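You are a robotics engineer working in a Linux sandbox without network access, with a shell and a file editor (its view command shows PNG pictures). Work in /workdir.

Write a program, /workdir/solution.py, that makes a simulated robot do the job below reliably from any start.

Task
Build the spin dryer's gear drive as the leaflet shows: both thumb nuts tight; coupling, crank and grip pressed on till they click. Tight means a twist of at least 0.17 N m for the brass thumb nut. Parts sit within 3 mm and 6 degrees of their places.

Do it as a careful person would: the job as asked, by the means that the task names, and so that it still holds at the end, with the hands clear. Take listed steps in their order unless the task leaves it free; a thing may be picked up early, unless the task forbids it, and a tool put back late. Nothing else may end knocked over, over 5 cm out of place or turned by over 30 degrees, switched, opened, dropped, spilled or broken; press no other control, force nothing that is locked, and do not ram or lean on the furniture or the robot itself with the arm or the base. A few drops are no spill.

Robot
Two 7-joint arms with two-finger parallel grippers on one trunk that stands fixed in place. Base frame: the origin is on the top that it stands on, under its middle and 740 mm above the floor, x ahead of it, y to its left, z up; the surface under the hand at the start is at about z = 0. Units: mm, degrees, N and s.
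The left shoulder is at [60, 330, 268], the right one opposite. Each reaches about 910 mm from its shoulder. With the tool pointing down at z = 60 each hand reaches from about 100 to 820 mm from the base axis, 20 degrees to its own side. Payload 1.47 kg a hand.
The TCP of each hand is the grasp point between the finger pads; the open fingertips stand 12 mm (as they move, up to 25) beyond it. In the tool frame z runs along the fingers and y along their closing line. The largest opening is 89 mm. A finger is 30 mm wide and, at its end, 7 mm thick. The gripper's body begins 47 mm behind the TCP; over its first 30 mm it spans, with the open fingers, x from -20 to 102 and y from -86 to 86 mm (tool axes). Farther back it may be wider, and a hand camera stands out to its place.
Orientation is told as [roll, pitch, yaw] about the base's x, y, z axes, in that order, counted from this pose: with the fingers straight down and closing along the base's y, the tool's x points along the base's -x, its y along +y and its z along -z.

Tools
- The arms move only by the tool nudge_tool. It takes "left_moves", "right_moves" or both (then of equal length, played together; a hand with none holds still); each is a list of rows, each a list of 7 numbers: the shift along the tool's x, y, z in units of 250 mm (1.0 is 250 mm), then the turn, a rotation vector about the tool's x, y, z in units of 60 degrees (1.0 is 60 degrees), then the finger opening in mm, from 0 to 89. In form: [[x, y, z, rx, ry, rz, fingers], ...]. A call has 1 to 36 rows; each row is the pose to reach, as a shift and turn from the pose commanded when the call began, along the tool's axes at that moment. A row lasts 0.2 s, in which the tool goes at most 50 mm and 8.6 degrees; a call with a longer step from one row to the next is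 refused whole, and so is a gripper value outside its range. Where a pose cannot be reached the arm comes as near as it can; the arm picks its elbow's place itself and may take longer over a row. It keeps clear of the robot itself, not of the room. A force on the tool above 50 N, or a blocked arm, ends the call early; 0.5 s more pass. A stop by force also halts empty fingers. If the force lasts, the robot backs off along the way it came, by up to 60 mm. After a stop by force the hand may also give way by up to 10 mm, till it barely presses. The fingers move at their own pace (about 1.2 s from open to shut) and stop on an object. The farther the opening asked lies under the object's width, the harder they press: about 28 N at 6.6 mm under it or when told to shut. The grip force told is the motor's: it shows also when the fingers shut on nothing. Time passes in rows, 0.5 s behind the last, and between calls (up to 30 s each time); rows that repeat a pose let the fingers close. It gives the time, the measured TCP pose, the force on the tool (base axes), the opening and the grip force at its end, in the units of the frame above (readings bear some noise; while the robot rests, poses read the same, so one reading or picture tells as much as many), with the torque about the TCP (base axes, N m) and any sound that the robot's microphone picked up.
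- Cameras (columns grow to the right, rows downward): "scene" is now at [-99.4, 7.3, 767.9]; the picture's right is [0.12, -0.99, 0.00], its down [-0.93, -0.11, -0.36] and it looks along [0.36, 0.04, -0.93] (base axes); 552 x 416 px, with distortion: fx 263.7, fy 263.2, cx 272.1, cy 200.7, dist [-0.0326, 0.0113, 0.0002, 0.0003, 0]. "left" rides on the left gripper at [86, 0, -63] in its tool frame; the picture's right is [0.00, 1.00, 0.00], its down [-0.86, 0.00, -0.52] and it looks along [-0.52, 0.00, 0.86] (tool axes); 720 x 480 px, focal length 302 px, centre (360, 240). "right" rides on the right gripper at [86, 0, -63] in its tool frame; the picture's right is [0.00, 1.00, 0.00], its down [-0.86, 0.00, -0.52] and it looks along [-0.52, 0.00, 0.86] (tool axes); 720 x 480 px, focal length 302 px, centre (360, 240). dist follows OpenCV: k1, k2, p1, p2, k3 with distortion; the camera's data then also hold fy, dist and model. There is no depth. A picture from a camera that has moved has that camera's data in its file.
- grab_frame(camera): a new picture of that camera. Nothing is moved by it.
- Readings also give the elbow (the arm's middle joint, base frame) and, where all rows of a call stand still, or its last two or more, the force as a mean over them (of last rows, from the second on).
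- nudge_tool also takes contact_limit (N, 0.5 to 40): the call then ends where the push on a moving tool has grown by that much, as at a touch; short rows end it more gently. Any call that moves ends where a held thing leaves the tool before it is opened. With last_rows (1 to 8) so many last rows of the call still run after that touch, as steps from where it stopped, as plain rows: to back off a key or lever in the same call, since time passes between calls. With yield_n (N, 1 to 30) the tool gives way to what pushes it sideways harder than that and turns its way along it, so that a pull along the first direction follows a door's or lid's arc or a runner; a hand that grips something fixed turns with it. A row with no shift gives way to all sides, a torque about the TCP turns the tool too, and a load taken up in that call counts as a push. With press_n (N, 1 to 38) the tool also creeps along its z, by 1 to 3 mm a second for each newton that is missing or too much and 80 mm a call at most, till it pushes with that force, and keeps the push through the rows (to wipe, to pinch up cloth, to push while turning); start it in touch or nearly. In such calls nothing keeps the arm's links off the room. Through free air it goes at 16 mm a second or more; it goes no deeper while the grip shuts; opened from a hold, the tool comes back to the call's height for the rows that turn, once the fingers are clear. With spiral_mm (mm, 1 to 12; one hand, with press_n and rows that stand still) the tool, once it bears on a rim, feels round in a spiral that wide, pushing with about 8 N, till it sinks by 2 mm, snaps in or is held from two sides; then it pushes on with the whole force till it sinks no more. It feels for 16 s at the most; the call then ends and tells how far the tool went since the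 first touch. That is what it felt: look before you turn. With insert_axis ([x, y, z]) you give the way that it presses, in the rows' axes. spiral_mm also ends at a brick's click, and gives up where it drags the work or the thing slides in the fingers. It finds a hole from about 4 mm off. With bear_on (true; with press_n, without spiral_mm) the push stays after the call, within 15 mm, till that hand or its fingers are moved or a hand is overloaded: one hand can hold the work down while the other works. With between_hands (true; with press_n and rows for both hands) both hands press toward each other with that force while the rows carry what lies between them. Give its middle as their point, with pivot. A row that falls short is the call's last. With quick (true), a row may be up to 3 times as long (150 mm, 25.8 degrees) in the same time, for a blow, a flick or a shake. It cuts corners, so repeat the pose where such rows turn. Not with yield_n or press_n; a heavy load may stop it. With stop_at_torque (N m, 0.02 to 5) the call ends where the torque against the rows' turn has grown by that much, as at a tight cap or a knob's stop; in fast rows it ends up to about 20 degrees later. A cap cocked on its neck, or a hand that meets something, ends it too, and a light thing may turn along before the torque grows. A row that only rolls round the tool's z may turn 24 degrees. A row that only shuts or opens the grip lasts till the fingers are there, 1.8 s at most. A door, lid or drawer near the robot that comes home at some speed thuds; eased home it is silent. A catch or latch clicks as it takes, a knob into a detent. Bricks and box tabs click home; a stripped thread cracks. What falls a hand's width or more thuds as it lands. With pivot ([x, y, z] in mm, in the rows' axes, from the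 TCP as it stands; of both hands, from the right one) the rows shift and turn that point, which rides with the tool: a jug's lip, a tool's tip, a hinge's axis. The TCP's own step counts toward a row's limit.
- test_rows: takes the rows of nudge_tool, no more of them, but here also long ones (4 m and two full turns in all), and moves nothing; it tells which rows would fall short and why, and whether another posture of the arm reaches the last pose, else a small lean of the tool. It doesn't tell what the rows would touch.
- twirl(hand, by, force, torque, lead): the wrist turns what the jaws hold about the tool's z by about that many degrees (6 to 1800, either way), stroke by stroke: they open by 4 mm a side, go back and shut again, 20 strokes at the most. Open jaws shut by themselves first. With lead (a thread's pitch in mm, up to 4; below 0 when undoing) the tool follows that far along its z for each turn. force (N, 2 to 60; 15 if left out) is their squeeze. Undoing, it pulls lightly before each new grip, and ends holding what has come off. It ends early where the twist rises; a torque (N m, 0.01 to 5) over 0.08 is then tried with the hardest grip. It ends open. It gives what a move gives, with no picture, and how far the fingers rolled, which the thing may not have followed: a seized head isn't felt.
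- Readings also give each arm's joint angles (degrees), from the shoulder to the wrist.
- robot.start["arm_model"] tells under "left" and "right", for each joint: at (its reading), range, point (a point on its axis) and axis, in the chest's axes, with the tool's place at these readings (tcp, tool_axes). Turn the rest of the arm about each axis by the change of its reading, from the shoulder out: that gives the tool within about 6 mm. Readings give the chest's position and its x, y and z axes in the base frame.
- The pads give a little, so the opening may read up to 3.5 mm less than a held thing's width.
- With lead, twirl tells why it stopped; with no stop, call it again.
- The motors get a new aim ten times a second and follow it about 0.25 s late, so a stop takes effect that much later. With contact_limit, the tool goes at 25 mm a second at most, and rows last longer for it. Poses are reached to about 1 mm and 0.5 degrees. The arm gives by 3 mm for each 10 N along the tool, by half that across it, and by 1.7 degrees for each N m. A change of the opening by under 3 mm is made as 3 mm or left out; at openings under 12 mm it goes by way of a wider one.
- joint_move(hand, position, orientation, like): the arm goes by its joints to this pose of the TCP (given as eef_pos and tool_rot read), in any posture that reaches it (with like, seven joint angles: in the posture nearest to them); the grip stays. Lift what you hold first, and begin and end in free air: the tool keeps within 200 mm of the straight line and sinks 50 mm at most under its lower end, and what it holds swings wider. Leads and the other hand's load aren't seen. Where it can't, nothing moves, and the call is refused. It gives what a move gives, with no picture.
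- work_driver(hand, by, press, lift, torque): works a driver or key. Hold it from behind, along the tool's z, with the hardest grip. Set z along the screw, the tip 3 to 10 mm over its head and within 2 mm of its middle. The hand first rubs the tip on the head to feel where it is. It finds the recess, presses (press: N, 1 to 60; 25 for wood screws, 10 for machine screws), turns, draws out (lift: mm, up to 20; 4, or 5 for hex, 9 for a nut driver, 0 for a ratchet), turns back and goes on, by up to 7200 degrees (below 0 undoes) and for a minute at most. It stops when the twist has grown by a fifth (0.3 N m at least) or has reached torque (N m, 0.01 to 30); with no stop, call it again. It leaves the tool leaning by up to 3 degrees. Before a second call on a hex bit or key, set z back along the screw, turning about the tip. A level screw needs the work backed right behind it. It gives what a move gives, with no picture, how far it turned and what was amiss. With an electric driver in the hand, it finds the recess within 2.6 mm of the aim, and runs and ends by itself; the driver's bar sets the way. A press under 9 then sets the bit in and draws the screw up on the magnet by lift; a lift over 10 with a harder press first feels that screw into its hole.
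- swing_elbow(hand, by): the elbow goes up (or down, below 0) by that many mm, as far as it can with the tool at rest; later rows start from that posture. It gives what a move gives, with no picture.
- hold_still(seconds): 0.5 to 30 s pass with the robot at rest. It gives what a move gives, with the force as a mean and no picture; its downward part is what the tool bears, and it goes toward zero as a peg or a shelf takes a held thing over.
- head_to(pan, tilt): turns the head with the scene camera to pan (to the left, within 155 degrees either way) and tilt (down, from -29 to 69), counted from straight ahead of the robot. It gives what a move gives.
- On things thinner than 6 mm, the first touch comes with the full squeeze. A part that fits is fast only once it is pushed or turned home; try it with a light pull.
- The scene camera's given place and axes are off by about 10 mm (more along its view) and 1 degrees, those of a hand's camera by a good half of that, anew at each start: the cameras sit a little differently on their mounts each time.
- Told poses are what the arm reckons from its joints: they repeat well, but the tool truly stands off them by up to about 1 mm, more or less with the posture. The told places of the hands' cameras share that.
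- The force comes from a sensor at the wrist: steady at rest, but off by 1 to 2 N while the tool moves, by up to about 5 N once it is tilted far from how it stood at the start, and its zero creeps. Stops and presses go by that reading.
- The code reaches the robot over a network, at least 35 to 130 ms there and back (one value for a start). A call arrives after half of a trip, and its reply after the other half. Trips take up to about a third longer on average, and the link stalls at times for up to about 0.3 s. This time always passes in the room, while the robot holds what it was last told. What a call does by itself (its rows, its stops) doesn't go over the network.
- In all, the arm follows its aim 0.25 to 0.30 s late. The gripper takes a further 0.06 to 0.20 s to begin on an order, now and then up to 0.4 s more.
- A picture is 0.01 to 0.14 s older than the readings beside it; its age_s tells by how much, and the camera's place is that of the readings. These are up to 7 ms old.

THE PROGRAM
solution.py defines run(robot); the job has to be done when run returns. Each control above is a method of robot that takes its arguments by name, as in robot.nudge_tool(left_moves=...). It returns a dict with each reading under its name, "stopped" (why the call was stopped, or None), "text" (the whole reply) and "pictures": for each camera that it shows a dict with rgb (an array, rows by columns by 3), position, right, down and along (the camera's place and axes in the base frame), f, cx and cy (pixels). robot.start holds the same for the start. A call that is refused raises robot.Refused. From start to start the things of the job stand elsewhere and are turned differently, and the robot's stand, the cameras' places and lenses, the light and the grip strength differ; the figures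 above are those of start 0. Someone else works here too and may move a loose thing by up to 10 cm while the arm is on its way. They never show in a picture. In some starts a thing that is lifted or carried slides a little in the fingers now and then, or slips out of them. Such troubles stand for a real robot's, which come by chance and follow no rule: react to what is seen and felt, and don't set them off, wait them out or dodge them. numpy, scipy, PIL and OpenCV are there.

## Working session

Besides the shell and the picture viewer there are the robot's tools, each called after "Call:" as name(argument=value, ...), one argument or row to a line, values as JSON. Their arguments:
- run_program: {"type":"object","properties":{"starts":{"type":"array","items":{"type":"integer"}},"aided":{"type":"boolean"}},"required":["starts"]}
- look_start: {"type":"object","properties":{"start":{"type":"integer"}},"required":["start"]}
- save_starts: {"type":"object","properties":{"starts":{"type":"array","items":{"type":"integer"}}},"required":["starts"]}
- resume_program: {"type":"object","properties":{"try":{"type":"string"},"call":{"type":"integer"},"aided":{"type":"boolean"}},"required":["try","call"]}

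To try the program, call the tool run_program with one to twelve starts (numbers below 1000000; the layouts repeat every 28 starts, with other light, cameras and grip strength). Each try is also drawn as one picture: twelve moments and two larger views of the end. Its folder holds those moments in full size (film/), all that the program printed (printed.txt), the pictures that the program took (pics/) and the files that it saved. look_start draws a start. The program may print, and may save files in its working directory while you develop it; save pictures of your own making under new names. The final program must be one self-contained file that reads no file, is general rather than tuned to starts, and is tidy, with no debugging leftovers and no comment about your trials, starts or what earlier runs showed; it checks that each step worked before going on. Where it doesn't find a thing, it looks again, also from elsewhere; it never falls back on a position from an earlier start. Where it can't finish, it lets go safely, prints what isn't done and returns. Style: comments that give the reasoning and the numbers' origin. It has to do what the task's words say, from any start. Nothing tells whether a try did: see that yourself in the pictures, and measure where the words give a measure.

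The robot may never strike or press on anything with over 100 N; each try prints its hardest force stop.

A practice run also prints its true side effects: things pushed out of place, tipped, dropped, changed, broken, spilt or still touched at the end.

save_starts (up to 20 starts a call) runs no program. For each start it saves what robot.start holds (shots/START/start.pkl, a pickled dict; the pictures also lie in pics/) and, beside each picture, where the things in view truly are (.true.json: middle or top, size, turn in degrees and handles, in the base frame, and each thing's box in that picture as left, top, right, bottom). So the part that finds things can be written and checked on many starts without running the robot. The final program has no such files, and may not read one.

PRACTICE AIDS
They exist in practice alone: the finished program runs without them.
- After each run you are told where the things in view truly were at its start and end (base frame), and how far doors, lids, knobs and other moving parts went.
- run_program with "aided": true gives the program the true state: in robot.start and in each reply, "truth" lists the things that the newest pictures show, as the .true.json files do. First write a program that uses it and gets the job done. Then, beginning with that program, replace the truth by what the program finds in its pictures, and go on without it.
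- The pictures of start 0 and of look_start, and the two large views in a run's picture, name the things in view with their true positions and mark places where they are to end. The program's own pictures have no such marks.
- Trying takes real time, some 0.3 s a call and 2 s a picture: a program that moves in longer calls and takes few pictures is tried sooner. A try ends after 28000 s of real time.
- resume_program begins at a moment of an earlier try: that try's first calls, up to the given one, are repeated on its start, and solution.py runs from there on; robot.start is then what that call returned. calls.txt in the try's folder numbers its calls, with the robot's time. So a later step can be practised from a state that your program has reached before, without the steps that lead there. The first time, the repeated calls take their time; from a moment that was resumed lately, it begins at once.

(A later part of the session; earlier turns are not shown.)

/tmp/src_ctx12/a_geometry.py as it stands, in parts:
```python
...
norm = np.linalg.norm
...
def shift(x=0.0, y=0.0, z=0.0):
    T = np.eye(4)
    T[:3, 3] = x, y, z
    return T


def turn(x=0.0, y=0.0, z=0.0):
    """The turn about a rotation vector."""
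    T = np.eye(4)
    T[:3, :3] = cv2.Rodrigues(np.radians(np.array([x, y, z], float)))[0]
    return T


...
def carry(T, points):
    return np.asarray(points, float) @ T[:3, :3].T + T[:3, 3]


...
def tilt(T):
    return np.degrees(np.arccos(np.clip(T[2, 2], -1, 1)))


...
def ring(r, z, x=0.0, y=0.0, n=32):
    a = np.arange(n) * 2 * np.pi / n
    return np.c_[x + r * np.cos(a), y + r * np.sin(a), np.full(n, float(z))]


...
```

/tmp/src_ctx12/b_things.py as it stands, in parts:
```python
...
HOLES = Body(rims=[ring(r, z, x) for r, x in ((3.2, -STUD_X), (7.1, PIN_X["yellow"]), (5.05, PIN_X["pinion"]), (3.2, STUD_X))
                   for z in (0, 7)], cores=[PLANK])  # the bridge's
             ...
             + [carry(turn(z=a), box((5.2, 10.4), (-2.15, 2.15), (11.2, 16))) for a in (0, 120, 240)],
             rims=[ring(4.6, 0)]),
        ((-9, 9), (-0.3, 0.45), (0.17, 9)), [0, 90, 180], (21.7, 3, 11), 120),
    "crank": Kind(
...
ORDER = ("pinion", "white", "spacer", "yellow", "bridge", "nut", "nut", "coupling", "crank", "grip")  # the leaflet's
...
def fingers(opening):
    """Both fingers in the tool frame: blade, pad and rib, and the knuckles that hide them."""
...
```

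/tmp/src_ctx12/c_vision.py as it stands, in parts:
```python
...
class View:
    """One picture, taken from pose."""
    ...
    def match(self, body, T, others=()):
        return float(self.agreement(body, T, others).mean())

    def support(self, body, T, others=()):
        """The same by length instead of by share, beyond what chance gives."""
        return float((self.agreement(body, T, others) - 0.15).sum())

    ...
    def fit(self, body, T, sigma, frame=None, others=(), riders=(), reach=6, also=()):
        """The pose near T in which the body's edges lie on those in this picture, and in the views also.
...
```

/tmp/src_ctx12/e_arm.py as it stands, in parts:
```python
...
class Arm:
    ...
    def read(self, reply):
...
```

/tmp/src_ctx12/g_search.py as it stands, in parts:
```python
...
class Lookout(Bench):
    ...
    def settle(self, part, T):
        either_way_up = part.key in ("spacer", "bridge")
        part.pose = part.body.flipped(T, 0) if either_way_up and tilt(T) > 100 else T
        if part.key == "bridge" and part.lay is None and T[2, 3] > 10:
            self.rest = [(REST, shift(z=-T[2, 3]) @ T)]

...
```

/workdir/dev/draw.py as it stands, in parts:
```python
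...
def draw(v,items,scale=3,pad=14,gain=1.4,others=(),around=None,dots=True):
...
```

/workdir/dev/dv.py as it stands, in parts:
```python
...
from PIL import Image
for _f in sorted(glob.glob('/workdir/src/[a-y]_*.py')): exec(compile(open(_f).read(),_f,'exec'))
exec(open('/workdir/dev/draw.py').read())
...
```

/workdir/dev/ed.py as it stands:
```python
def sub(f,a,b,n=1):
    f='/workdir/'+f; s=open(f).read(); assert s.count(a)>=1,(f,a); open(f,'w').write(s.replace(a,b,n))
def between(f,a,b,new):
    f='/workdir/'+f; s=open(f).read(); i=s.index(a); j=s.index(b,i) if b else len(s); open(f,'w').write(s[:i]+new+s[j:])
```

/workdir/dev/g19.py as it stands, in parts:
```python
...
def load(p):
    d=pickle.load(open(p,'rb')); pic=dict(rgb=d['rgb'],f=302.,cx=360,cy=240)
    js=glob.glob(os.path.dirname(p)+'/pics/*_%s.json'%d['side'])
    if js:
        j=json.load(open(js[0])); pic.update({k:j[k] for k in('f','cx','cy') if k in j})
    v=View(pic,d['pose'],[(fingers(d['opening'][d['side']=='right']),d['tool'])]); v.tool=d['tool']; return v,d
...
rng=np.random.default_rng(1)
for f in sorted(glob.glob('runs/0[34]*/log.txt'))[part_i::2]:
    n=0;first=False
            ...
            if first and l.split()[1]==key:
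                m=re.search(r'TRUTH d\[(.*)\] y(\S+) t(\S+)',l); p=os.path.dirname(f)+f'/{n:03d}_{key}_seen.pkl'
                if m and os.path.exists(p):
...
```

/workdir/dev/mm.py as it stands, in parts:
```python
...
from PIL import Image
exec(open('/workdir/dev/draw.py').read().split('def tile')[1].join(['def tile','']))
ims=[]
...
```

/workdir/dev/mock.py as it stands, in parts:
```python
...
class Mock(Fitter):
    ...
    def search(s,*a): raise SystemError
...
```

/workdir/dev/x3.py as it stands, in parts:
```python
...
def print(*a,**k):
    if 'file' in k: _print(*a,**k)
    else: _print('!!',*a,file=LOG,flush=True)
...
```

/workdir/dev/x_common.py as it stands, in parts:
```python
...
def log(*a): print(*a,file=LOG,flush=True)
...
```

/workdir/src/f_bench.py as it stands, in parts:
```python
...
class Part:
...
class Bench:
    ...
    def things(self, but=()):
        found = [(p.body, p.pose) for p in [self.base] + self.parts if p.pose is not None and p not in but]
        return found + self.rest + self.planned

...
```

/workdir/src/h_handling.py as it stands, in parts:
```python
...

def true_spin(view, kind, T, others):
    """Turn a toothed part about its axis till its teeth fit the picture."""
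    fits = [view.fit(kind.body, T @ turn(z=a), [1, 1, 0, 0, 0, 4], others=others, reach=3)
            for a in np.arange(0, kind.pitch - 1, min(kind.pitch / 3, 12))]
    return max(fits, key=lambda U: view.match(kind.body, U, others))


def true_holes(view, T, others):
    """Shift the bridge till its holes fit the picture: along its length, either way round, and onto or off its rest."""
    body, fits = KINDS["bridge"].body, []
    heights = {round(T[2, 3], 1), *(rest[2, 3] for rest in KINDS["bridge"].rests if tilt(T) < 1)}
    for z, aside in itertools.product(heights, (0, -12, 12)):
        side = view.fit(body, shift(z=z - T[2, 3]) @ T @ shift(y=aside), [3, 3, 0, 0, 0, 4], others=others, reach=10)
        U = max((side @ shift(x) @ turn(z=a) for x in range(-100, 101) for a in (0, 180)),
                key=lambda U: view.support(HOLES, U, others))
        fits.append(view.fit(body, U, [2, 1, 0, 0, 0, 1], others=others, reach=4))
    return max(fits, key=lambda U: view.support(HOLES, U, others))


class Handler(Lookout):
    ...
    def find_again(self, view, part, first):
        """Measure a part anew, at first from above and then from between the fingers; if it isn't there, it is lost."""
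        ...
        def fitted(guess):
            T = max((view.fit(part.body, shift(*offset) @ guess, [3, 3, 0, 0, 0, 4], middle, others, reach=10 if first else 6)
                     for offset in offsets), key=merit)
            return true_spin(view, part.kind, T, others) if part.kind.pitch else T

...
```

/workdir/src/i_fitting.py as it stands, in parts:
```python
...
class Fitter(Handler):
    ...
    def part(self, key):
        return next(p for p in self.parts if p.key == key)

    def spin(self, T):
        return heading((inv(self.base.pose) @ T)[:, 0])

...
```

View /workdir/dev/v.png

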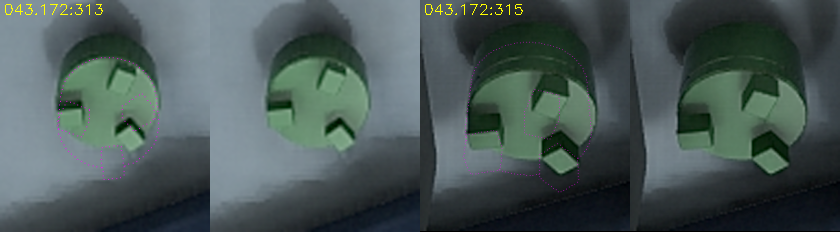

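```bash
cd /workdir && cp -r src /tmp/src_ctx13 && cat > dev/looks.py <<'EOF'
# recorded looks with their truth: for key, kind in ('first','second','load','shut')
import glob,pickle,time,sys,os,json,re
from PIL import Image
for _f in sorted(glob.glob(os.environ.get('SRC','/workdir/src')+'/[a-y]_*.py')): exec(compile(open(_f).read(),_f,'exec'))
exec(open('/workdir/dev/draw.py').read())
np.set_printoptions(precision=2,suppress=True,linewidth=170)
def load(p):
    d=pickle.load(open(p,'rb')); pic=dict(rgb=d['rgb'],f=302.,cx=360,cy=240)
    js=glob.glob(os.path.dirname(p)+'/pics/*_%s.json'%d['side'])
    if js:
        j=json.load(open(js[0])); pic.update({k:j[k] for k in('f','cx','cy') if k in j})
    v=View(pic,d['pose'],[(fingers(d['opening'][d['side']=='right']),d['tool'])]); v.tool=d['tool']; return v,d
class B(Handler):
    def __init__(s): s.rest=[];s.planned=[];s.mirages=[]
def looks(key,pattern='runs/0[34]*'):
    for f in sorted(glob.glob('/workdir/'+pattern+'/log.txt')):
        n=0;k=0
        for l in open(f):
            if l.startswith('#'): n=int(l.split()[0][1:])
            elif l.startswith(('TAKE','DRAG')): k=0
            elif l.startswith('  seen'):
                k+=1
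                m=re.search(r' d \[(.*?)\] m(\S+) TRUTH d\[(.*)\] y(\S+) t(\S+)',l); p=os.path.dirname(f)+f'/{n:03d}_{key}_seen.pkl'
                if l.split()[1]==key and m and os.path.exists(p):
                    yield dict(p=p,name=f.split('/')[-2].replace('_start','.')+':%03d'%n,first=k==1,d=np.array(m[1].split(),float),m=float(m[2]),err=np.array(m[3].split(),float),yaw=float(m[4]),tilt=float(m[5]),gone='None' in l)
def bench(o,key):
    v,d=load(o['p']); b=B(); b.base=Part('base'); b.parts=[Part(k) for k in ORDER]
    for q,(k,T,pl) in zip([b.base]+b.parts,d['all']): q.pose=T
    T=d['items'][0]; q=min((q for q in b.parts if q.key==key),key=lambda q:5 if q.pose is None else norm(q.pose-T))
    return v,b,q,T
EOF
cat > dev/g20.py <<'EOF'
# g20.py key [n random priors] [stride offset]: close looks from the logged prior and from random ones
exec(open('/workdir/dev/looks.py').read())
key=sys.argv[1]; R=int(sys.argv[2]); stride,off=map(int,sys.argv[3:5]) if len(sys.argv)>3 else (1,0)
rng=np.random.default_rng(1); stat={True:[],False:[]}; t0=time.time(); cnt=0
for o in list(looks(key))[off::stride]:
    v,b,q,T=bench(o,key); true=carry(T,q.body.middle)-o['err']; there=norm(o['err'])<9 and abs(tilt(T)-o['tilt'])<25
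    prior=shift(*-o['d'])@T; out=[]
    good=shift(*-o['err'][:2])@T
    priors=[prior]+[shift(*rng.normal(0,4 if o['first'] else 1,2))@good@turn(z=rng.uniform(0,360)*q.kind.round*o['first']) for _ in range(R*there)]
    for U in priors:
        q.pose=U; q.axis_votes=np.zeros(3); b.rest=[]; b.settle(q,U); cnt+=1
        try: b.find_again(v,q,o['first'])
        except Trouble: out.append('gone'); e=np.array([99,0,0]); m=0
        else:
            e=carry(q.pose,q.body.middle)-true; m=v.match(HOLES if key=='bridge' else q.body,q.pose,b.things([q])); out.append(('ok' if norm(e[:2])<2.8 else f'BAD{e.round()}')+' %.2f'%m)
        if there: stat[o['first']].append((norm(e[:2]),m))
    if any(x.startswith('ok')!=there and (there or x!='gone') for x in out): print(o['name'],'first' if o['first'] else 'second','there' if there else f"ABSENT{o['err']}",'t%g'%o['tilt'],out,flush=True)
for k,s in stat.items():
    s=np.array(s); ok=s[:,0]<2.8
    print(key,'first' if k else 'second',len(s),'bad',(~ok&(s[:,0]<90)).sum(),'gone',(s[:,0]>90).sum(),'err %.2f'%s[ok,0].mean(),'match',np.percentile(s[ok,1],[0,5,50]).round(2))
print('%.2f s each'%((time.time()-t0)/cnt))
EOF
export OMP_NUM_THREADS=1 OPENBLAS_NUM_THREADS=1
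python - <<'EOF'
exec(open('dev/ed.py').read())
sub('src/b_things.py',"rims=[ring(4.6, 0)]),\n        ((-9, 9), (-0.3, 0.45)","rims=[ring(4.6, 0), ring(10.85, 0), ring(10.85, 11.2)]),\n        ((-9, 9), (-0.3, 0.45)")
EOF
(SRC=/tmp/src_ctx13 python dev/g20.py coupling 3 > /tmp/o1.txt 2>&1 &) ; python dev/g20.py coupling 3 > /tmp/o2.txt 2>&1; sleep 5; cat /tmp/o1.txt; echo ----; cat /tmp/o2.txt
```

```text
031.17:324 first there t0 ['ok 0.64', 'ok 0.61', 'gone', 'ok 0.64']
031.18:452 second there t0 ['ok 0.49', 'gone', 'ok 0.49', 'ok 0.49']
034.22:538 second there t0 ['ok 0.46', 'ok 0.46', 'BAD[3. 0. 0.] 0.29', 'ok 0.47']
035.0:402 first there t0 ['ok 0.72', 'ok 0.70', 'BAD[ 3. -0.  0.] 0.46', 'ok 0.73']
035.0:404 second there t0 ['ok 0.50', 'ok 0.50', 'BAD[-1.  3.  0.] 0.23', 'ok 0.50']
035.4:381 first there t89 ['ok 0.59', 'BAD[-3.  1. -0.] 0.49', 'ok 0.57', 'ok 0.61']
035.4:419 first ABSENT[ 0.9 -0.5  0. ] t0 ['ok 0.54']
035.4:423 first there t0 ['BAD[-2.  3.  0.] 0.60', 'ok 0.63', 'ok 0.61', 'ok 0.61']
036.1:782 second there t0 ['ok 0.45', 'BAD[4. 1. 0.] 0.27', 'ok 0.45', 'ok 0.45']
036.11:683 second there t89 ['BAD[ 1.  3. -0.] 0.31', 'BAD[ 1.  3. -0.] 0.32', 'BAD[ 1.  3. -0.] 0.32', 'BAD[ 1.  3. -0.] 0.32']
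036.3:713 first there t87 ['ok 0.68', 'ok 0.65', 'ok 0.68', 'BAD[ 6. -8.  0.] 0.52']
039.123:288 first there t0 ['ok 0.68', 'gone', 'ok 0.66', 'ok 0.65']
039.125:296 second there t0 ['ok 0.48', 'ok 0.48', 'gone', 'ok 0.48']
039.129:412 first there t89 ['BAD[-0.  3.  0.] 0.62', 'BAD[-0.  3.  0.] 0.65', 'BAD[-0.  3.  0.] 0.68', 'BAD[-0.  3.  0.] 0.64']
040.131:772 second there t0 ['ok 0.42', 'gone', 'ok 0.43', 'ok 0.43']
040.131:820 first there t87 ['BAD[-3.  1. -0.] 0.59', 'BAD[-3.  1. -0.] 0.59', 'BAD[-3.  1. -0.] 0.59', 'BAD[-3.  1. -0.] 0.59']
040.131:837 first there t87 ['BAD[-3.  1. -0.] 0.56', 'BAD[-3.  1. -0.] 0.57', 'BAD[-3.  1. -0.] 0.58', 'BAD[-3.  1. -0.] 0.58']
040.131:855 first there t87 ['BAD[-3.  2. -0.] 0.59', 'BAD[-3.  2. -0.] 0.59', 'BAD[-3.  2. -0.] 0.58', 'BAD[-3.  2. -0.] 0.60']
040.131:872 first there t87 ['BAD[-3.  1. -0.] 0.61', 'BAD[-3.  1. -0.] 0.61', 'BAD[-3.  2. -0.] 0.60', 'BAD[-3.  1. -0.] 0.61']
040.131:888 first there t87 ['BAD[-3.  2. -0.] 0.61', 'BAD[-3.  2. -0.] 0.61', 'BAD[-3.  1. -0.] 0.59', 'BAD[-3.  1. -0.] 0.61']
040.132:456 first there t0 ['ok 0.74', 'ok 0.72', 'BAD[-5.  1.  0.] 0.45', 'ok 0.74']
040.136:669 second there t0 ['ok 0.44', 'ok 0.43', 'ok 0.43', 'gone']
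040.157:046 second there t0 ['ok 0.42', 'ok 0.42', 'BAD[-3. -0.  0.] 0.44', 'ok 0.41']
040.157:651 second there t89 ['ok 0.57', 'ok 0.57', 'gone', 'ok 0.57']
040.157:671 second there t0 ['ok 0.40', 'gone', 'ok 0.40', 'ok 0.40']
041.159:366 first there t0 ['ok 0.61', 'ok 0.58', 'BAD[ 4. -0.  0.] 0.39', 'ok 0.60']
043.172:313 first there t0 ['ok 0.66', 'ok 0.66', 'BAD[-4.  2. -0.] 0.43', 'ok 0.68']
043.172:315 second there t0 ['BAD[-4.  3.  0.] 0.29', 'ok 0.53', 'ok 0.53', 'ok 0.53']
043.179:315 second there t0 ['ok 0.44', 'gone', 'ok 0.43', 'ok 0.44']
coupling first 420 bad 31 gone 2 err 0.94 match [0.37 0.49 0.66]
coupling second 356 bad 9 gone 7 err 0.86 match [0.22 0.38 0.49]
0.17 s each
----
035.0:404 second there t0 ['ok 0.57', 'ok 0.57', 'BAD[-1.  3.  0.] 0.23', 'ok 0.57']
035.4:419 first ABSENT[ 0.9 -0.5  0. ] t0 ['ok 0.61']
036.11:683 second there t89 ['BAD[ 1.  3. -0.] 0.38', 'BAD[ 1.  3. -0.] 0.37', 'BAD[ 1.  3. -0.] 0.37', 'BAD[ 1.  3. -0.] 0.37']
036.3:713 first there t87 ['ok 0.64', 'ok 0.62', 'BAD[-20.  -6.   0.] 0.38', 'BAD[ 2. -3.  0.] 0.56']
039.125:296 second there t0 ['ok 0.46', 'ok 0.47', 'gone', 'ok 0.47']
039.129:412 first there t89 ['BAD[-0.  3.  0.] 0.67', 'BAD[-0.  3.  0.] 0.68', 'BAD[-0.  3.  0.] 0.69', 'BAD[-0.  3.  0.] 0.68']
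040.131:820 first there t87 ['BAD[-3.  1. -0.] 0.68', 'BAD[-3.  1. -0.] 0.68', 'BAD[-3.  1. -0.] 0.68', 'BAD[-3.  1. -0.] 0.68']
040.131:837 first there t87 ['BAD[-3.  1. -0.] 0.65', 'BAD[-3.  1. -0.] 0.65', 'BAD[-3.  1. -0.] 0.65', 'BAD[-3.  1. -0.] 0.65']
040.131:855 first there t87 ['BAD[-3.  2. -0.] 0.67', 'BAD[-3.  2. -0.] 0.68', 'BAD[-3.  2. -0.] 0.67', 'BAD[-3.  2. -0.] 0.68']
040.131:872 first there t87 ['BAD[-4.  1. -0.] 0.69', 'BAD[-4.  1. -0.] 0.69', 'BAD[-3.  1. -0.] 0.68', 'BAD[-4.  1. -0.] 0.69']
040.131:888 first there t87 ['BAD[-3.  1. -0.] 0.69', 'BAD[-3.  2. -0.] 0.69', 'BAD[-3.  2. -0.] 0.68', 'BAD[-3.  1. -0.] 0.69']
041.159:366 first there t0 ['ok 0.64', 'ok 0.61', 'BAD[ 4. -0.  0.] 0.40', 'ok 0.63']
043.172:315 second there t0 ['BAD[-4.  3.  0.] 0.28', 'ok 0.50', 'ok 0.50', 'ok 0.50']
coupling first 420 bad 27 gone 0 err 0.94 match [0.37 0.52 0.69]
coupling second 356 bad 6 gone 1 err 0.92 match [0.23 0.4  0.53]
0.23 s each
```

```bash
cd /workdir && export OMP_NUM_THREADS=1 OPENBLAS_NUM_THREADS=1
(for k in pinion white spacer yellow; do python dev/g20.py $k 3; done > /tmp/o1.txt 2>&1 &) ; for k in nut crank grip; do python dev/g20.py $k 3; done > /tmp/o2.txt 2>&1; sleep 100; grep -E "^[a-z]|each" /tmp/o1.txt /tmp/o2.txt
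```

```text
Still running in the background as job /tmp/bash_jobs.1000/dd16d7b44893 (pid 13372).
```

```bash
cd /workdir && sleep 30; cut -c1-170 /tmp/o1.txt; cut -c1-170 /tmp/o2.txt | grep -v "^[0-9].*t[89][0-9] "
```

```text
031.21:054 first there t0 ['BAD[ 3. -2.  0.] 0.35', 'ok 0.59', 'ok 0.58', 'ok 0.58']
031.24:084 second there t0 ['BAD[-2. -2.  0.] 0.33', 'ok 0.50', 'ok 0.50', 'ok 0.50']
034.22:058 first there t98 ['BAD[-2. -2. -0.] 0.49', 'ok 0.55', 'ok 0.49', 'ok 0.62']
035.1:032 first there t0 ['ok 0.65', 'ok 0.63', 'ok 0.64', 'BAD[-5. -0.  0.] 0.36']
035.1:055 first there t98 ['BAD[-1. -3. -2.] 0.50', 'BAD[-2. -2. -2.] 0.50', 'ok 0.55', 'ok 0.53']
035.1:057 second there t98 ['BAD[-3. -3. -2.] 0.39', 'ok 0.35', 'BAD[-2. -3. -2.] 0.40', 'ok 0.39']
035.1:066 second there t98 ['ok 0.52', 'BAD[ 3.  2. -2.] 0.23', 'ok 0.46', 'ok 0.46']
035.2:043 second there t0 ['ok 0.50', 'ok 0.50', 'BAD[-2. -2.  0.] 0.26', 'ok 0.50']
035.25:028 first there t0 ['ok 0.65', 'ok 0.64', 'ok 0.66', 'BAD[-5.  0.  0.] 0.40']
035.3:115 first there t98 ['ok 0.58', 'BAD[ 2.  3. -0.] 0.42', 'ok 0.50', 'BAD[ 1.  3. -0.] 0.39']
035.3:170 first there t98 ['BAD[-3. -2.  0.] 0.58', 'ok 0.59', 'ok 0.61', 'BAD[-3. -2.  0.] 0.56']
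035.3:172 second there t98 ['BAD[-3. -2.  0.] 0.50', 'ok 0.47', 'ok 0.45', 'ok 0.47']
035.4:049 second there t0 ['ok 0.49', 'ok 0.48', 'ok 0.49', 'gone']
036.1:034 first there t0 ['ok 0.65', 'BAD[-4. -1.  0.] 0.38', 'ok 0.65', 'ok 0.67']
036.1:218 first there t98 ['BAD[-0. -4.  0.] 0.37', 'BAD[-1. -4.  0.] 0.33', 'ok 0.35', 'gone']
036.12:109 second there t98 ['ok 0.56', 'BAD[-2. -2. -0.] 0.25', 'ok 0.56', 'ok 0.56']
036.3:072 second there t98 ['ok 0.45', 'gone', 'ok 0.44', 'ok 0.44']
036.6:087 first there t98 ['BAD[-1. -7. -0.] 0.41', 'ok 0.66', 'ok 0.64', 'ok 0.64']
036.6:089 second there t98 ['BAD[-2. -4. -0.] 0.30', 'ok 0.52', 'ok 0.52', 'BAD[-3.  1. -0.] 0.46']
036.6:115 first there t0 ['ok 0.66', 'BAD[-4. -0.  0.] 0.43', 'BAD[-4. -0.  0.] 0.43', 'ok 0.65']
040.131:065 first there t0 ['ok 0.50', 'ok 0.48', 'BAD[ 3. -1.  0.] 0.34', 'ok 0.49']
040.132:111 first there t0 ['ok 0.73', 'ok 0.58', 'BAD[-4.  1. -0.] 0.46', 'ok 0.73']
040.133:056 first there t98 ['ok 0.50', 'BAD[ 3.  5. -0.] 0.36', 'ok 0.66', 'ok 0.35']
040.133:058 second there t98 ['BAD[ 1. -3. -0.] 0.41', 'ok 0.30', 'ok 0.38', 'ok 0.30']
040.134:029 second there t0 ['BAD[-4. -1.  0.] 0.54', 'BAD[-4. -1.  0.] 0.54', 'ok 0.53', 'gone']
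040.134:057 first there t98 ['ok 0.59', 'BAD[-3. -0. -1.] 0.54', 'ok 0.60', 'ok 0.59']
040.135:116 second there t98 ['BAD[-3.  0. -0.] 0.54', 'BAD[-3.  0. -0.] 0.54', 'BAD[-3.  0. -0.] 0.52', 'ok 0.51']
041.159:029 first there t0 ['ok 0.64', 'BAD[-3. -4.  0.] 0.42', 'ok 0.63', 'BAD[-2. -3.  0.] 0.42']
041.165:024 first there t0 ['ok 0.69', 'BAD[-4.  0.  0.] 0.41', 'ok 0.55', 'ok 0.56']
041.167:172 first there t98 ['ok 0.67', 'ok 0.69', 'ok 0.69', 'BAD[ 5. -1.  1.] 0.49']
041.167:212 first there t98 ['BAD[ 5. -1.  1.] 0.49', 'ok 0.68', 'ok 0.68', 'ok 0.69']
043.173:036 second there t0 ['BAD[-3. -1.  0.] 0.35', 'ok 0.52', 'ok 0.52', 'ok 0.48']
043.179:038 second there t0 ['ok 0.47', 'ok 0.47', 'gone', 'ok 0.47']
043.180:029 second there t0 ['ok 0.55', 'ok 0.55', 'gone', 'ok 0.55']
pinion first 716 bad 25 gone 1 err 0.91 match [0.33 0.48 0.63]
pinion second 640 bad 16 gone 5 err 0.87 match [0.22 0.34 0.53]
0.15 s each
031.13:052 first there t0 ['ok 0.75', 'BAD[ 0. -4.  0.] 0.40', 'ok 0.46', 'ok 0.46']
031.16:121 first there t0 ['ok 0.73', 'ok 0.72', 'BAD[-2. -3.  0.] 0.40', 'BAD[-3. -1. -0.] 0.42']
031.17:045 first there t0 ['BAD[3. 3. 0.] 0.39', 'BAD[ 3. -0.  0.] 0.33', 'ok 0.69', 'BAD[3. 3. 0.] 0.40']
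031.17:054 first there t0 ['ok 0.69', 'ok 0.68', 'gone', 'BAD[1. 4. 0.] 0.38']
031.17:071 first there t0 ['ok 0.71', 'ok 0.75', 'ok 0.73', 'BAD[ 3.  1. -0.] 0.38']
031.18:076 first there t0 ['ok 0.74', 'ok 0.75', 'BAD[-2.  2.  0.] 0.40', 'ok 0.74']
031.19:052 first there t0 ['ok 0.41', 'ok 0.45', 'ok 0.75', 'BAD[-3.  0.  0.] 0.41']
031.20:074 first there t0 ['ok 0.76', 'ok 0.36', 'ok 0.43', 'BAD[-3. -3.  0.] 0.37']
031.21:072 first there t0 ['ok 0.74', 'ok 0.40', 'BAD[3. 1. 0.] 0.40', 'ok 0.77']
034.22:167 second there t0 ['ok 0.65', 'ok 0.65', 'BAD[-3.  2.  0.] 0.32', 'ok 0.65']
034.23:107 first there t0 ['ok 0.71', 'gone', 'ok 0.72', 'BAD[ 2. -2.  0.] 0.35']
034.25:053 first there t0 ['ok 0.69', 'BAD[-3. -2.  0.] 0.35', 'ok 0.37', 'ok 0.37']
034.25:084 first there t0 ['ok 0.81', 'ok 0.79', 'BAD[-5.  1.  0.] 0.40', 'BAD[-2. -3. -0.] 0.38']
034.26:080 first there t0 ['ok 0.78', 'BAD[-4. -1. -0.] 0.40', 'ok 0.43', 'BAD[-3.  3.  0.] 0.37']
034.26:148 first there t0 ['ok 0.82', 'ok 0.82', 'ok 0.43', 'BAD[ 3.  0. -0.] 0.39']
034.27:151 first there t0 ['ok 0.65', 'ok 0.72', 'BAD[-2.  4.  0.] 0.39', 'ok 0.45']
035.0:061 first there t0 ['BAD[-2.  2.  0.] 0.38', 'BAD[-3. -0.  0.] 0.39', 'ok 0.76', 'ok 0.78']
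035.19:068 first there t0 ['BAD[-3. -0.  0.] 0.42', 'ok 0.46', 'ok 0.74', 'ok 0.76']
035.19:088 first there t0 ['ok 0.81', 'ok 0.43', 'ok 0.41', 'BAD[-3. -1.  0.] 0.43']
035.2:113 first there t0 ['ok 0.77', 'ok 0.73', 'ok 0.72', 'BAD[-2.  3.  0.] 0.40']
035.2:145 second there t0 ['ok 0.51', 'ok 0.52', 'BAD[ 2.  3. -1.] 0.27', 'ok 0.32']
035.25:104 first there t0 ['ok 0.70', 'ok 0.70', 'BAD[-1.  3.  0.] 0.37', 'BAD[ 1. -3.  0.] 0.43']
035.25:131 first there t0 ['ok 0.73', 'BAD[3. 1. 0.] 0.39', 'BAD[ 2. -2.  0.] 0.39', 'ok 0.45']
035.26:089 first there t0 ['ok 0.77', 'ok 0.74', 'BAD[-3.  0. -0.] 0.44', 'BAD[-3. -0.  0.] 0.45']
035.26:115 first there t0 ['ok 0.74', 'ok 0.38', 'ok 0.77', 'BAD[-3.  1.  0.] 0.39']
035.3:245 first there t0 ['gone', 'BAD[ 2. -4.  3.] 0.43', 'BAD[ 2. -4.  3.] 0.42', 'BAD[ 2. -4.  3.] 0.43']
035.3:247 second there t0 ['ok 0.28', 'gone', 'ok 0.24', 'ok 0.25']
035.3:264 first there t0 ['BAD[-1. -3.  0.] 0.37', 'ok 0.72', 'ok 0.77', 'BAD[-1. -3.  0.] 0.36']
035.3:266 second there t0 ['BAD[-1. -3.  0.] 0.33', 'ok 0.61', 'ok 0.29', 'ok 0.61']
035.4:065 first there t0 ['ok 0.73', 'ok 0.73', 'gone', 'ok 0.71']
035.4:090 second there t128 ['BAD[-2.  3. -1.] 0.38', 'ok 0.31', 'BAD[-2.  3. -1.] 0.38', 'BAD[-2.  3. -1.] 0.38']
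035.4:121 second there t0 ['ok 0.54', 'ok 0.54', 'BAD[-3. -2.  0.] 0.29', 'ok 0.54']
036.1:300 first there t0 ['ok 0.68', 'BAD[-3.  0.  0.] 0.42', 'ok 0.42', 'BAD[-3. -0.  0.] 0.43']
036.12:159 first there t0 ['ok 0.78', 'ok 0.74', 'BAD[-1. -4.  0.] 0.42', 'ok 0.74']
036.19:073 first there t0 ['BAD[-0. -3.  0.] 0.43', 'ok 0.76', 'BAD[-3. -2.  0.] 0.41', 'ok 0.77']
036.2:174 second there t128 ['BAD[-0.  3. -0.] 0.37', 'BAD[-0.  3. -0.] 0.37', 'BAD[-0.  3. -0.] 0.37', 'ok 0.32']
036.2:219 first there t0 ['ok 0.75', 'BAD[ 3. -2.  0.] 0.35', 'BAD[ 5. -0.  0.] 0.36', 'BAD[3. 2. 0.] 0.36']
036.3:331 first there t0 ['ok 0.71', 'BAD[ 2. -4.  0.] 0.37', 'ok 0.44', 'ok 0.70']
036.6:133 first there t0 ['BAD[ 3. -1.  0.] 0.41', 'BAD[-0. -3.  0.] 0.39', 'BAD[ 1. -3.  0.] 0.47', 'BAD[ 3. -1.  0.] 0.42']
036.7:125 first there t0 ['BAD[2. 6. 0.] 0.43', 'ok 0.50', 'ok 0.68', 'BAD[1. 4. 0.] 0.49']
036.7:153 second there t0 ['ok 0.65', 'ok 0.66', 'ok 0.66', 'BAD[-0. -3.  0.] 0.35']
039.122:052 first there t0 ['ok 0.62', 'ok 0.36', 'ok 0.33', 'gone']
039.125:046 first there t0 ['ok 0.75', 'BAD[2. 3. 0.] 0.39', 'BAD[ 3. -0.  0.] 0.41', 'ok 0.36']
039.125:048 second there t0 ['ok 0.67', 'BAD[-3.  0.  0.] 0.29', 'ok 0.67', 'ok 0.37']
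039.129:111 first there t0 ['ok 0.66', 'ok 0.69', 'ok 0.66', 'BAD[ 2.  3. -0.] 0.41']
039.129:116 first there t0 ['ok 0.70', 'ok 0.74', 'ok 0.70', 'BAD[-1.  3.  0.] 0.43']
039.129:133 first there t0 ['ok 0.68', 'BAD[1. 5. 0.] 0.40', 'BAD[ 0.  4. -0.] 0.42', 'BAD[-1.  4.  0.] 0.44']
039.129:138 first there t0 ['ok 0.64', 'ok 0.70', 'BAD[-4.  2.  0.] 0.35', 'BAD[-3. -1. -0.] 0.38']
039.129:143 first there t0 ['ok 0.67', 'ok 0.44', 'ok 0.44', 'BAD[ 2. -2. -0.] 0.36']
039.129:148 first there t0 ['ok 0.68', 'ok 0.73', 'ok 0.67', 'BAD[ 4. -1.  0.] 0.40']
039.129:153 first there t0 ['ok 0.69', 'BAD[4. 2. 0.] 0.38', 'BAD[1. 3. 0.] 0.44', 'ok 0.72']
040.132:131 first there t0 ['ok 0.82', 'ok 0.39', 'ok 0.77', 'BAD[-2. -3.  0.] 0.38']
040.132:133 second there t0 ['ok 0.65', 'ok 0.65', 'ok 0.38', 'BAD[ 1. -3.  0.] 0.31']
040.134:126 first there t0 ['ok 0.43', 'BAD[-4.  0.  0.] 0.42', 'ok 0.38', 'ok 0.71']
040.134:128 second there t0 ['BAD[-4.  1.  0.] 0.32', 'ok 0.25', 'ok 0.60', 'ok 0.60']
040.134:274 first there t0 ['ok 0.75', 'ok 0.80', 'BAD[-3. -1.  0.] 0.47', 'ok 0.76']
040.135:223 first there t0 ['ok 0.77', 'ok 0.47', 'ok 0.73', 'BAD[-0. -4.  0.] 0.41']
040.135:247 first there t0 ['ok 0.80', 'ok 0.42', 'BAD[ 3. -1.  0.] 0.38', 'ok 0.42']
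040.135:266 first there t0 ['ok 0.78', 'ok 0.48', 'ok 0.41', 'BAD[-1. -3. -0.] 0.38']
040.136:222 first there t0 ['ok 0.73', 'ok 0.45', 'BAD[-2. -3.  0.] 0.46', 'ok 0.69']
040.136:241 first there t0 ['ok 0.75', 'BAD[ 4. -1.  0.] 0.48', 'ok 0.69', 'ok 0.73']
040.136:259 first there t0 ['ok 0.77', 'BAD[3. 1. 0.] 0.41', 'ok 0.44', 'ok 0.77']
040.137:047 first there t0 ['ok 0.75', 'ok 0.43', 'BAD[ 3. -4.  0.] 0.36', 'ok 0.78']
040.157:116 first there t0 ['ok 0.61', 'ok 0.61', 'ok 0.65', 'BAD[3. 2. 0.] 0.38']
040.157:135 first there t0 ['ok 0.70', 'ok 0.41', 'BAD[ 4. -1. -0.] 0.35', 'ok 0.69']
041.161:193 first there t0 ['ok 0.81', 'ok 0.79', 'BAD[-2. -3.  0.] 0.45', 'ok 0.82']
041.162:090 first there t0 ['ok 0.74', 'ok 0.76', 'BAD[-2.  3.  0.] 0.41', 'ok 0.76']
041.162:136 first there t0 ['ok 0.75', 'ok 0.51', 'ok 0.77', 'BAD[-3. -1.  0.] 0.45']
041.162:138 second there t0 ['ok 0.68', 'ok 0.67', 'ok 0.67', 'BAD[-1. -3.  0.] 0.34']
041.162:194 first there t0 ['ok 0.67', 'BAD[4. 5. 0.] 0.41', 'BAD[1. 4. 0.] 0.40', 'BAD[2. 5. 0.] 0.41']
041.164:067 first there t0 ['ok 0.75', 'ok 0.48', 'BAD[3. 1. 0.] 0.35', 'ok 0.73']
041.164:088 first there t0 ['ok 0.76', 'ok 0.73', 'BAD[-3. -0.  0.] 0.40', 'BAD[-2. -2. -0.] 0.37']
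041.165:051 first there t0 ['ok 0.72', 'BAD[4. 0. 0.] 0.35', 'BAD[ 1. -3.  0.] 0.39', 'ok 0.38']
041.165:073 first there t0 ['ok 0.71', 'ok 0.76', 'BAD[-3. -1.  0.] 0.37', 'ok 0.45']
041.165:090 first there t0 ['ok 0.72', 'BAD[-3. -2.  0.] 0.35', 'BAD[-2. -1.  0.] 0.38', 'ok 0.40']
041.168:083 first there t0 ['ok 0.75', 'BAD[-2. -2.  0.] 0.37', 'ok 0.71', 'ok 0.41']
041.169:063 first there t0 ['ok 0.70', 'ok 0.41', 'ok 0.69', 'BAD[-2.  2.  0.] 0.38']
041.169:070 first there t0 ['ok 0.67', 'ok 0.69', 'gone', 'ok 0.69']
041.170:091 first there t0 ['ok 0.76', 'BAD[-2.  2.  0.] 0.37', 'ok 0.44', 'ok 0.46']
043.171:101 first there t0 ['ok 0.72', 'ok 0.71', 'ok 0.72', 'BAD[3. 1. 0.] 0.39']
043.171:140 first there t0 ['ok 0.75', 'BAD[-4. -0. -0.] 0.38', 'ok 0.46', 'ok 0.77']
043.172:053 first there t0 ['ok 0.74', 'BAD[-0.  3.  0.] 0.36', 'ok 0.75', 'ok 0.41']
043.173:064 first there t0 ['BAD[-5. -1.  0.] 0.36', 'BAD[-2. -2.  0.] 0.34', 'ok 0.71', 'BAD[-4.  0.  0.] 0.39']
043.173:066 second there t0 ['BAD[-5. -2.  0.] 0.30', 'ok 0.55', 'ok 0.29', 'ok 0.55']
043.174:053 first there t0 ['ok 0.72', 'ok 0.73', 'ok 0.73', 'BAD[ 2. -2.  0.] 0.47']
043.175:054 first there t0 ['ok 0.72', 'gone', 'ok 0.70', 'ok 0.71']
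043.176:058 first there t0 ['ok 0.75', 'BAD[2. 2. 0.] 0.40', 'ok 0.75', 'ok 0.77']
043.176:081 first there t0 ['ok 0.77', 'ok 0.44', 'BAD[-4.  0.  0.] 0.38', 'ok 0.77']
043.176:083 second there t0 ['ok 0.63', 'ok 0.63', 'ok 0.63', 'BAD[1. 3. 0.] 0.29']
043.177:089 first there t0 ['BAD[-2.  2.  0.] 0.39', 'ok 0.41', 'BAD[-3.  0.  0.] 0.45', 'ok 0.45']
043.178:062 first there t0 ['ok 0.75', 'ok 0.79', 'ok 0.77', 'BAD[-2. -4.  0.] 0.41']
043.180:055 first there t0 ['ok 0.80', 'ok 0.73', 'ok 0.73', 'BAD[ 0. -4. -0.] 0.42']
043.181:059 first there t0 ['ok 0.78', 'ok 0.75', 'BAD[ 4. -0.  0.] 0.40', 'BAD[ 2. -3. -0.] 0.42']
white first 492 bad 109 gone 7 err 1.10 match [0.33 0.39 0.71]
white second 452 bad 17 gone 1 err 0.89 match [0.24 0.32 0.61]
0.24 s each
034.20:255 first ABSENT[-0.1 -0.  -0.6] t180 ['ok 0.64']
034.20:257 second ABSENT[ 0.2  0.8 -0.6] t180 ['ok 0.43']
034.25:123 first there t0 ['ok 0.51', 'ok 0.51', 'gone', 'ok 0.50']
035.0:150 first ABSENT[ 1.5  0.7 -7.6] t180 ['ok 0.65']
035.0:152 second ABSENT[ 1.3  0.7 -7.6] t180 ['ok 0.46']
035.19:153 first ABSENT[-0.9 -0.  -0.6] t180 ['ok 0.79']
035.19:155 second ABSENT[-0.9 -0.  -0.6] t180 ['ok 0.61']
035.25:151 second there t0 ['BAD[ 6. -1. -1.] 0.23', 'ok 0.53', 'ok 0.53', 'ok 0.54']
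035.25:171 first ABSENT[-0.1  0.1 -2.4] t180 ['ok 0.77']
035.25:173 second ABSENT[-0.4 -0.5 -2.4] t180 ['ok 0.59']
036.11:164 first ABSENT[-0.2  0.6 -1.4] t135 ['ok 0.48']
036.19:140 first ABSENT[ 0.7  0.6 -0.6] t180 ['ok 0.62']
036.19:142 second ABSENT[ 0.5  0.4 -0.6] t180 ['ok 0.50']
036.3:356 second there t0 ['ok 0.59', 'ok 0.59', 'gone', 'ok 0.59']
036.6:207 first ABSENT[-1.   0.2 -0.6] t180 ['ok 0.83']
036.6:209 second ABSENT[-0.6  0.2 -0.6] t180 ['ok 0.67']
040.137:067 first there t0 ['ok 0.71', 'ok 0.71', 'ok 0.72', 'BAD[ 5. -0. -1.] 0.37']
spacer first 356 bad 1 gone 1 err 0.83 match [0.5  0.56 0.74]
spacer second 336 bad 1 gone 1 err 0.77 match [0.36 0.41 0.56]
0.08 s each
034.23:147 second there t0 ['ok 0.70', 'ok 0.70', 'BAD[-1.  2.  0.] 0.23', 'ok 0.70']
036.1:435 second there t0 ['ok 0.61', 'BAD[-2.  3.  0.] 0.26', 'ok 0.61', 'ok 0.61']
036.11:215 second there t0 ['ok 0.61', 'gone', 'ok 0.61', 'ok 0.61']
039.122:089 first there t0 ['ok 0.62', 'gone', 'ok 0.63', 'ok 0.62']
039.129:238 first there t11 ['ok 0.76', 'ok 0.70', 'BAD[-1.  4. -0.] 0.43', 'ok 0.71']
039.129:255 first there t0 ['ok 0.74', 'BAD[-3.  1.  0.] 0.46', 'ok 0.70', 'ok 0.75']
040.131:158 first there t0 ['ok 0.72', 'BAD[-3. -0.  0.] 0.48', 'ok 0.71', 'ok 0.72']
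040.133:228 first there t114 ['ok 0.76', 'BAD[4. 1. 1.] 0.42', 'ok 0.39', 'BAD[3. 4. 1.] 0.33']
040.133:249 second there t113 ['BAD[0. 3. 1.] 0.39', 'ok 0.35', 'ok 0.34', 'BAD[0. 3. 1.] 0.40']
031.13:160 first there t0 ['ok 0.67', 'ok 0.67', 'ok 0.66', 'BAD[-3. -1. -1.] 0.42']
031.18:199 first ABSENT[11.   8.  -0.5] t0 ['ok 0.84']
031.18:211 first there t0 ['BAD[-2.  2.  0.] 0.67', 'BAD[-2.  2.  0.] 0.66', 'BAD[-2.  2.  0.] 0.67', 'BAD[-2.  2.  0.] 0.67']
031.19:162 second there t0 ['ok 0.68', 'ok 0.68', 'gone', 'ok 0.68']
031.19:268 first ABSENT[0.6 1.3 1.7] t0 ['ok 0.51']
031.19:272 first ABSENT[0.8 1.7 1.7] t0 ['ok 0.42']
031.19:274 second ABSENT[0.9 1.6 1.7] t0 ['ok 0.34']
031.19:301 first ABSENT[-0.  -1.  -1.8] t0 ['ok 0.40']
034.23:315 first ABSENT[-0.1  0.9 -6. ] t180 ['ok 0.63']
034.23:317 second ABSENT[ 0.5  0.1 -6. ] t180 ['ok 0.55']
034.25:230 second there t173 ['BAD[-3.  2. -2.] 0.41', 'BAD[-3.  2. -2.] 0.41', 'BAD[-3.  2. -2.] 0.40', 'BAD[-3.  2. -2.] 0.41']
034.25:237 first there t180 ['BAD[-3. -0.  0.] 0.63', 'BAD[-3. -0.  0.] 0.64', 'BAD[-3. -0.  0.] 0.63', 'BAD[-3. -0.  0.] 0.64']
034.25:239 second there t180 ['BAD[-5.  0.  0.] 0.43', 'BAD[-5.  0.  0.] 0.43', 'BAD[-5.  0.  0.] 0.43', 'BAD[-5.  0.  0.] 0.43']
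034.25:248 second there t180 ['BAD[-5.  0.  0.] 0.43', 'BAD[-4.  1.  0.] 0.40', 'BAD[-5.  0.  0.] 0.43', 'BAD[-5.  0.  0.] 0.43']
034.25:255 first there t180 ['BAD[-3.  0.  0.] 0.62', 'BAD[-3.  0.  0.] 0.63', 'BAD[-3.  0.  0.] 0.62', 'BAD[-3.  0.  0.] 0.62']
034.25:257 second there t180 ['BAD[-5.  0.  0.] 0.42', 'BAD[-5.  0.  0.] 0.42', 'BAD[-4.  0.  0.] 0.34', 'BAD[-5.  0.  0.] 0.42']
034.25:266 second there t180 ['BAD[-4.  1.  0.] 0.45', 'BAD[-4.  1.  0.] 0.45', 'BAD[-4.  1.  0.] 0.45', 'BAD[-4.  1.  0.] 0.45']
034.25:275 second there t180 ['BAD[-6.  1.  0.] 0.42', 'BAD[-6.  1.  0.] 0.42', 'BAD[-6.  1.  0.] 0.41', 'BAD[-6.  1.  0.] 0.41']
034.27:301 first there t0 ['BAD[ 4. -2.  8.] 0.51', 'BAD[ 4. -2.  8.] 0.51', 'BAD[ 4. -2.  8.] 0.51', 'BAD[ 4. -2.  8.] 0.51']
034.27:303 second ABSENT[ 2.1 -1.3  7.8] t0 ['ok 0.32']
034.27:310 second there t0 ['BAD[3. 3. 8.] 0.27', 'ok 0.24', 'ok 0.25', 'ok 0.23']
034.27:315 first there t0 ['BAD[ 3. -1.  8.] 0.54', 'BAD[ 3. -1.  8.] 0.54', 'BAD[ 3. -1.  8.] 0.55', 'BAD[ 3. -1.  8.] 0.53']
034.27:317 second ABSENT[ 2.2 -0.9  7.8] t0 ['ok 0.32']
034.27:324 second there t0 ['BAD[3. 3. 8.] 0.27', 'ok 0.29', 'ok 0.26', 'ok 0.25']
034.27:329 first there t0 ['BAD[ 4. -1.  8.] 0.56', 'BAD[ 4. -1.  8.] 0.55', 'BAD[ 4. -1.  8.] 0.55', 'BAD[ 3. -1.  8.] 0.55']
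034.27:331 second ABSENT[ 2.  -1.3  7.8] t0 ['ok 0.33']
035.3:459 second there t180 ['ok 0.44', 'ok 0.45', 'gone', 'ok 0.44']
035.3:494 first ABSENT[-0.1 -1.6 -0.5] t180 ['ok 0.75']
035.3:499 first ABSENT[ 0.6  1.9 -0.5] t180 ['ok 0.63']
035.3:539 first ABSENT[ 2.1 -1.5 -3.8] t147 ['ok 0.72']
035.3:541 second ABSENT[ 2.  -1.4 -3.8] t147 ['ok 0.74']
035.3:562 first ABSENT[ 0.1 -1.7 -0.5] t180 ['ok 0.74']
036.1:513 first ABSENT[-0.7  1.3 -0.3] t180 ['ok 0.66']
036.11:361 first ABSENT[ 2.5  0.2 -0.1] t137 ['ok 0.62']
036.11:589 second there t0 ['ok 0.66', 'ok 0.65', 'gone', 'ok 0.66']
036.2:518 second there t180 ['ok 0.60', 'ok 0.60', 'gone', 'ok 0.60']
036.2:543 first ABSENT[ 0.1 10.5  5.4] t0 ['ok 0.38']
036.3:525 second there t174 ['ok 0.43', 'ok 0.43', 'BAD[ 3. -1. -2.] 0.22', 'ok 0.43']
036.3:548 first ABSENT[-6.8  7.8  5.4] t0 ['ok 0.41']
040.137:436 first ABSENT[0.4 0.4 4.7] t50 ['ok 0.42']
041.170:206 first there t0 ['ok 0.63', 'ok 0.62', 'ok 0.64', 'BAD[-3.  2. -0.] 0.40']
nut first 900 bad 28 gone 0 err 0.96 match [0.53 0.63 0.8 ]
nut second 840 bad 31 gone 6 err 0.99 match [0.22 0.49 0.68]
0.10 s each
031.13:343 first there t0 ['ok 0.68', 'ok 0.68', 'ok 0.68', 'BAD[-1. -4. -0.] 0.47']
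036.1:847 second there t0 ['gone', 'ok 0.58', 'ok 0.58', 'ok 0.59']
036.12:622 first there t0 ['ok 0.62', 'ok 0.62', 'ok 0.62', 'BAD[-3. -2. -0.] 0.40']
039.122:389 second there t0 ['ok 0.36', 'ok 0.38', 'ok 0.37', 'gone']
040.132:540 first there t0 ['ok 0.60', 'ok 0.60', 'BAD[-1.  6. -0.] 0.36', 'ok 0.60']
041.160:490 first there t0 ['BAD[ 1. -3. -0.] 0.61', 'BAD[ 1. -3. -0.] 0.61', 'BAD[ 1. -3. -0.] 0.61', 'BAD[ 1. -3. -0.] 0.61']
041.162:565 first there t0 ['ok 0.57', 'ok 0.57', 'gone', 'ok 0.57']
041.163:382 second there t0 ['ok 0.39', 'gone', 'ok 0.37', 'ok 0.37']
crank first 504 bad 28 gone 1 err 1.13 match [0.4  0.48 0.61]
crank second 496 bad 16 gone 3 err 1.13 match [0.25 0.38 0.57]
0.12 s each
035.0:638 second there t0 ['ok 0.70', 'gone', 'ok 0.70', 'ok 0.70']
036.1:909 second there t180 ['BAD[-3.  2. -0.] 0.59', 'BAD[-3.  2. -0.] 0.58', 'BAD[-3.  2. -0.] 0.59', 'BAD[-3.  2. -0.] 0.59']
grip first 708 bad 1 gone 28 err 0.84 match [0.37 0.6  0.78]
grip second 628 bad 17 gone 5 err 0.87 match [0.22 0.43 0.7 ]
0.14 s each
```

```bash
cd /workdir && pkill -f g20.py; grep -n "true_spin\|true_holes" src/*.py; python - <<'EOF'
exec(open('dev/ed.py').read())
f='src/h_handling.py'
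between(f,'def true_spin(','def true_holes(','''def true_place(view, kind, T, others):
    """Teeth and double rims can hold a fit a few millimetres off, so try it from all round and in every spin."""
    spins = np.arange(0, kind.pitch - 1, min(kind.pitch / 3, 15)) if kind.pitch else [0]
    fits = [view.fit(kind.body, shift(*offset) @ T @ turn(z=a), [2, 2, 0, 0, 0, 4], others=others, reach=3)
            for a in spins for offset in [(0, 0, 0), *ring(2, 0, n=6), *ring(4, 0, n=10)]]
    return max(fits, key=lambda U: view.support(kind.body, U, others))


''')
sub(f,"return true_spin(view, part.kind, T, others) if part.kind.pitch else T","return true_place(view, part.kind, T, others)")
sub('dev/g20.py',"    if any(x.startswith('ok')!=there and (there or x!='gone') for x in out): print(","    if any(x.startswith('ok')!=there and (there or x!='gone') for x in out): print(' ',")
EOF
export OMP_NUM_THREADS=1 OPENBLAS_NUM_THREADS=1
(python dev/g20.py white 1 > /tmp/o1.txt 2>&1 &) ; timeout 560 python dev/g20.py pinion 1 2 0 > /tmp/o2.txt 2>&1;  sleep 120; grep -v "^ " /tmp/o1.txt /tmp/o2.txt
```

```text
src/h_handling.py:129:def true_spin(view, kind, T, others):
src/h_handling.py:136:def true_holes(view, T, others):
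src/h_handling.py:189:            return true_spin(view, part.kind, T, others) if part.kind.pitch else T
src/h_handling.py:198:            T = true_holes(view, T, others)
/tmp/o2.txt:pinion first 138 bad 0 gone 0 err 0.92 match [0.35 0.53 0.66]
/tmp/o2.txt:pinion second 202 bad 2 gone 0 err 0.81 match [0.32 0.41 0.52]
/tmp/o2.txt:0.83 s each
```

```bash
cd /workdir && export OMP_NUM_THREADS=1 OPENBLAS_NUM_THREADS=1; timeout 500 python dev/g20.py yellow 1 3 0 > /tmp/o2.txt 2>&1; tail -n 14 /tmp/o1.txt /tmp/o2.txt | cut -c1-150
```

```text
==> /tmp/o1.txt <==
  035.3:245 first there t0 ['BAD[ 2. -4.  3.] 0.45', 'BAD[ 2. -4.  3.] 0.42']
  035.3:247 second there t0 ['BAD[ 3. -6.  3.] 0.32', 'BAD[ 3. -5.  3.] 0.31']
  035.4:090 second there t128 ['BAD[-2.  3. -1.] 0.38', 'BAD[-2.  3. -1.] 0.38']
  036.2:174 second there t128 ['BAD[-0.  3. -0.] 0.37', 'BAD[-0.  3. -0.] 0.37']
white first 246 bad 2 gone 0 err 0.85 match [0.44 0.65 0.74]
white second 226 bad 6 gone 0 err 0.80 match [0.33 0.53 0.62]
1.19 s each

==> /tmp/o2.txt <==
yellow first 68 bad 0 gone 0 err 0.82 match [0.38 0.46 0.72]
yellow second 66 bad 0 gone 0 err 0.76 match [0.52 0.56 0.64]
1.44 s each
```

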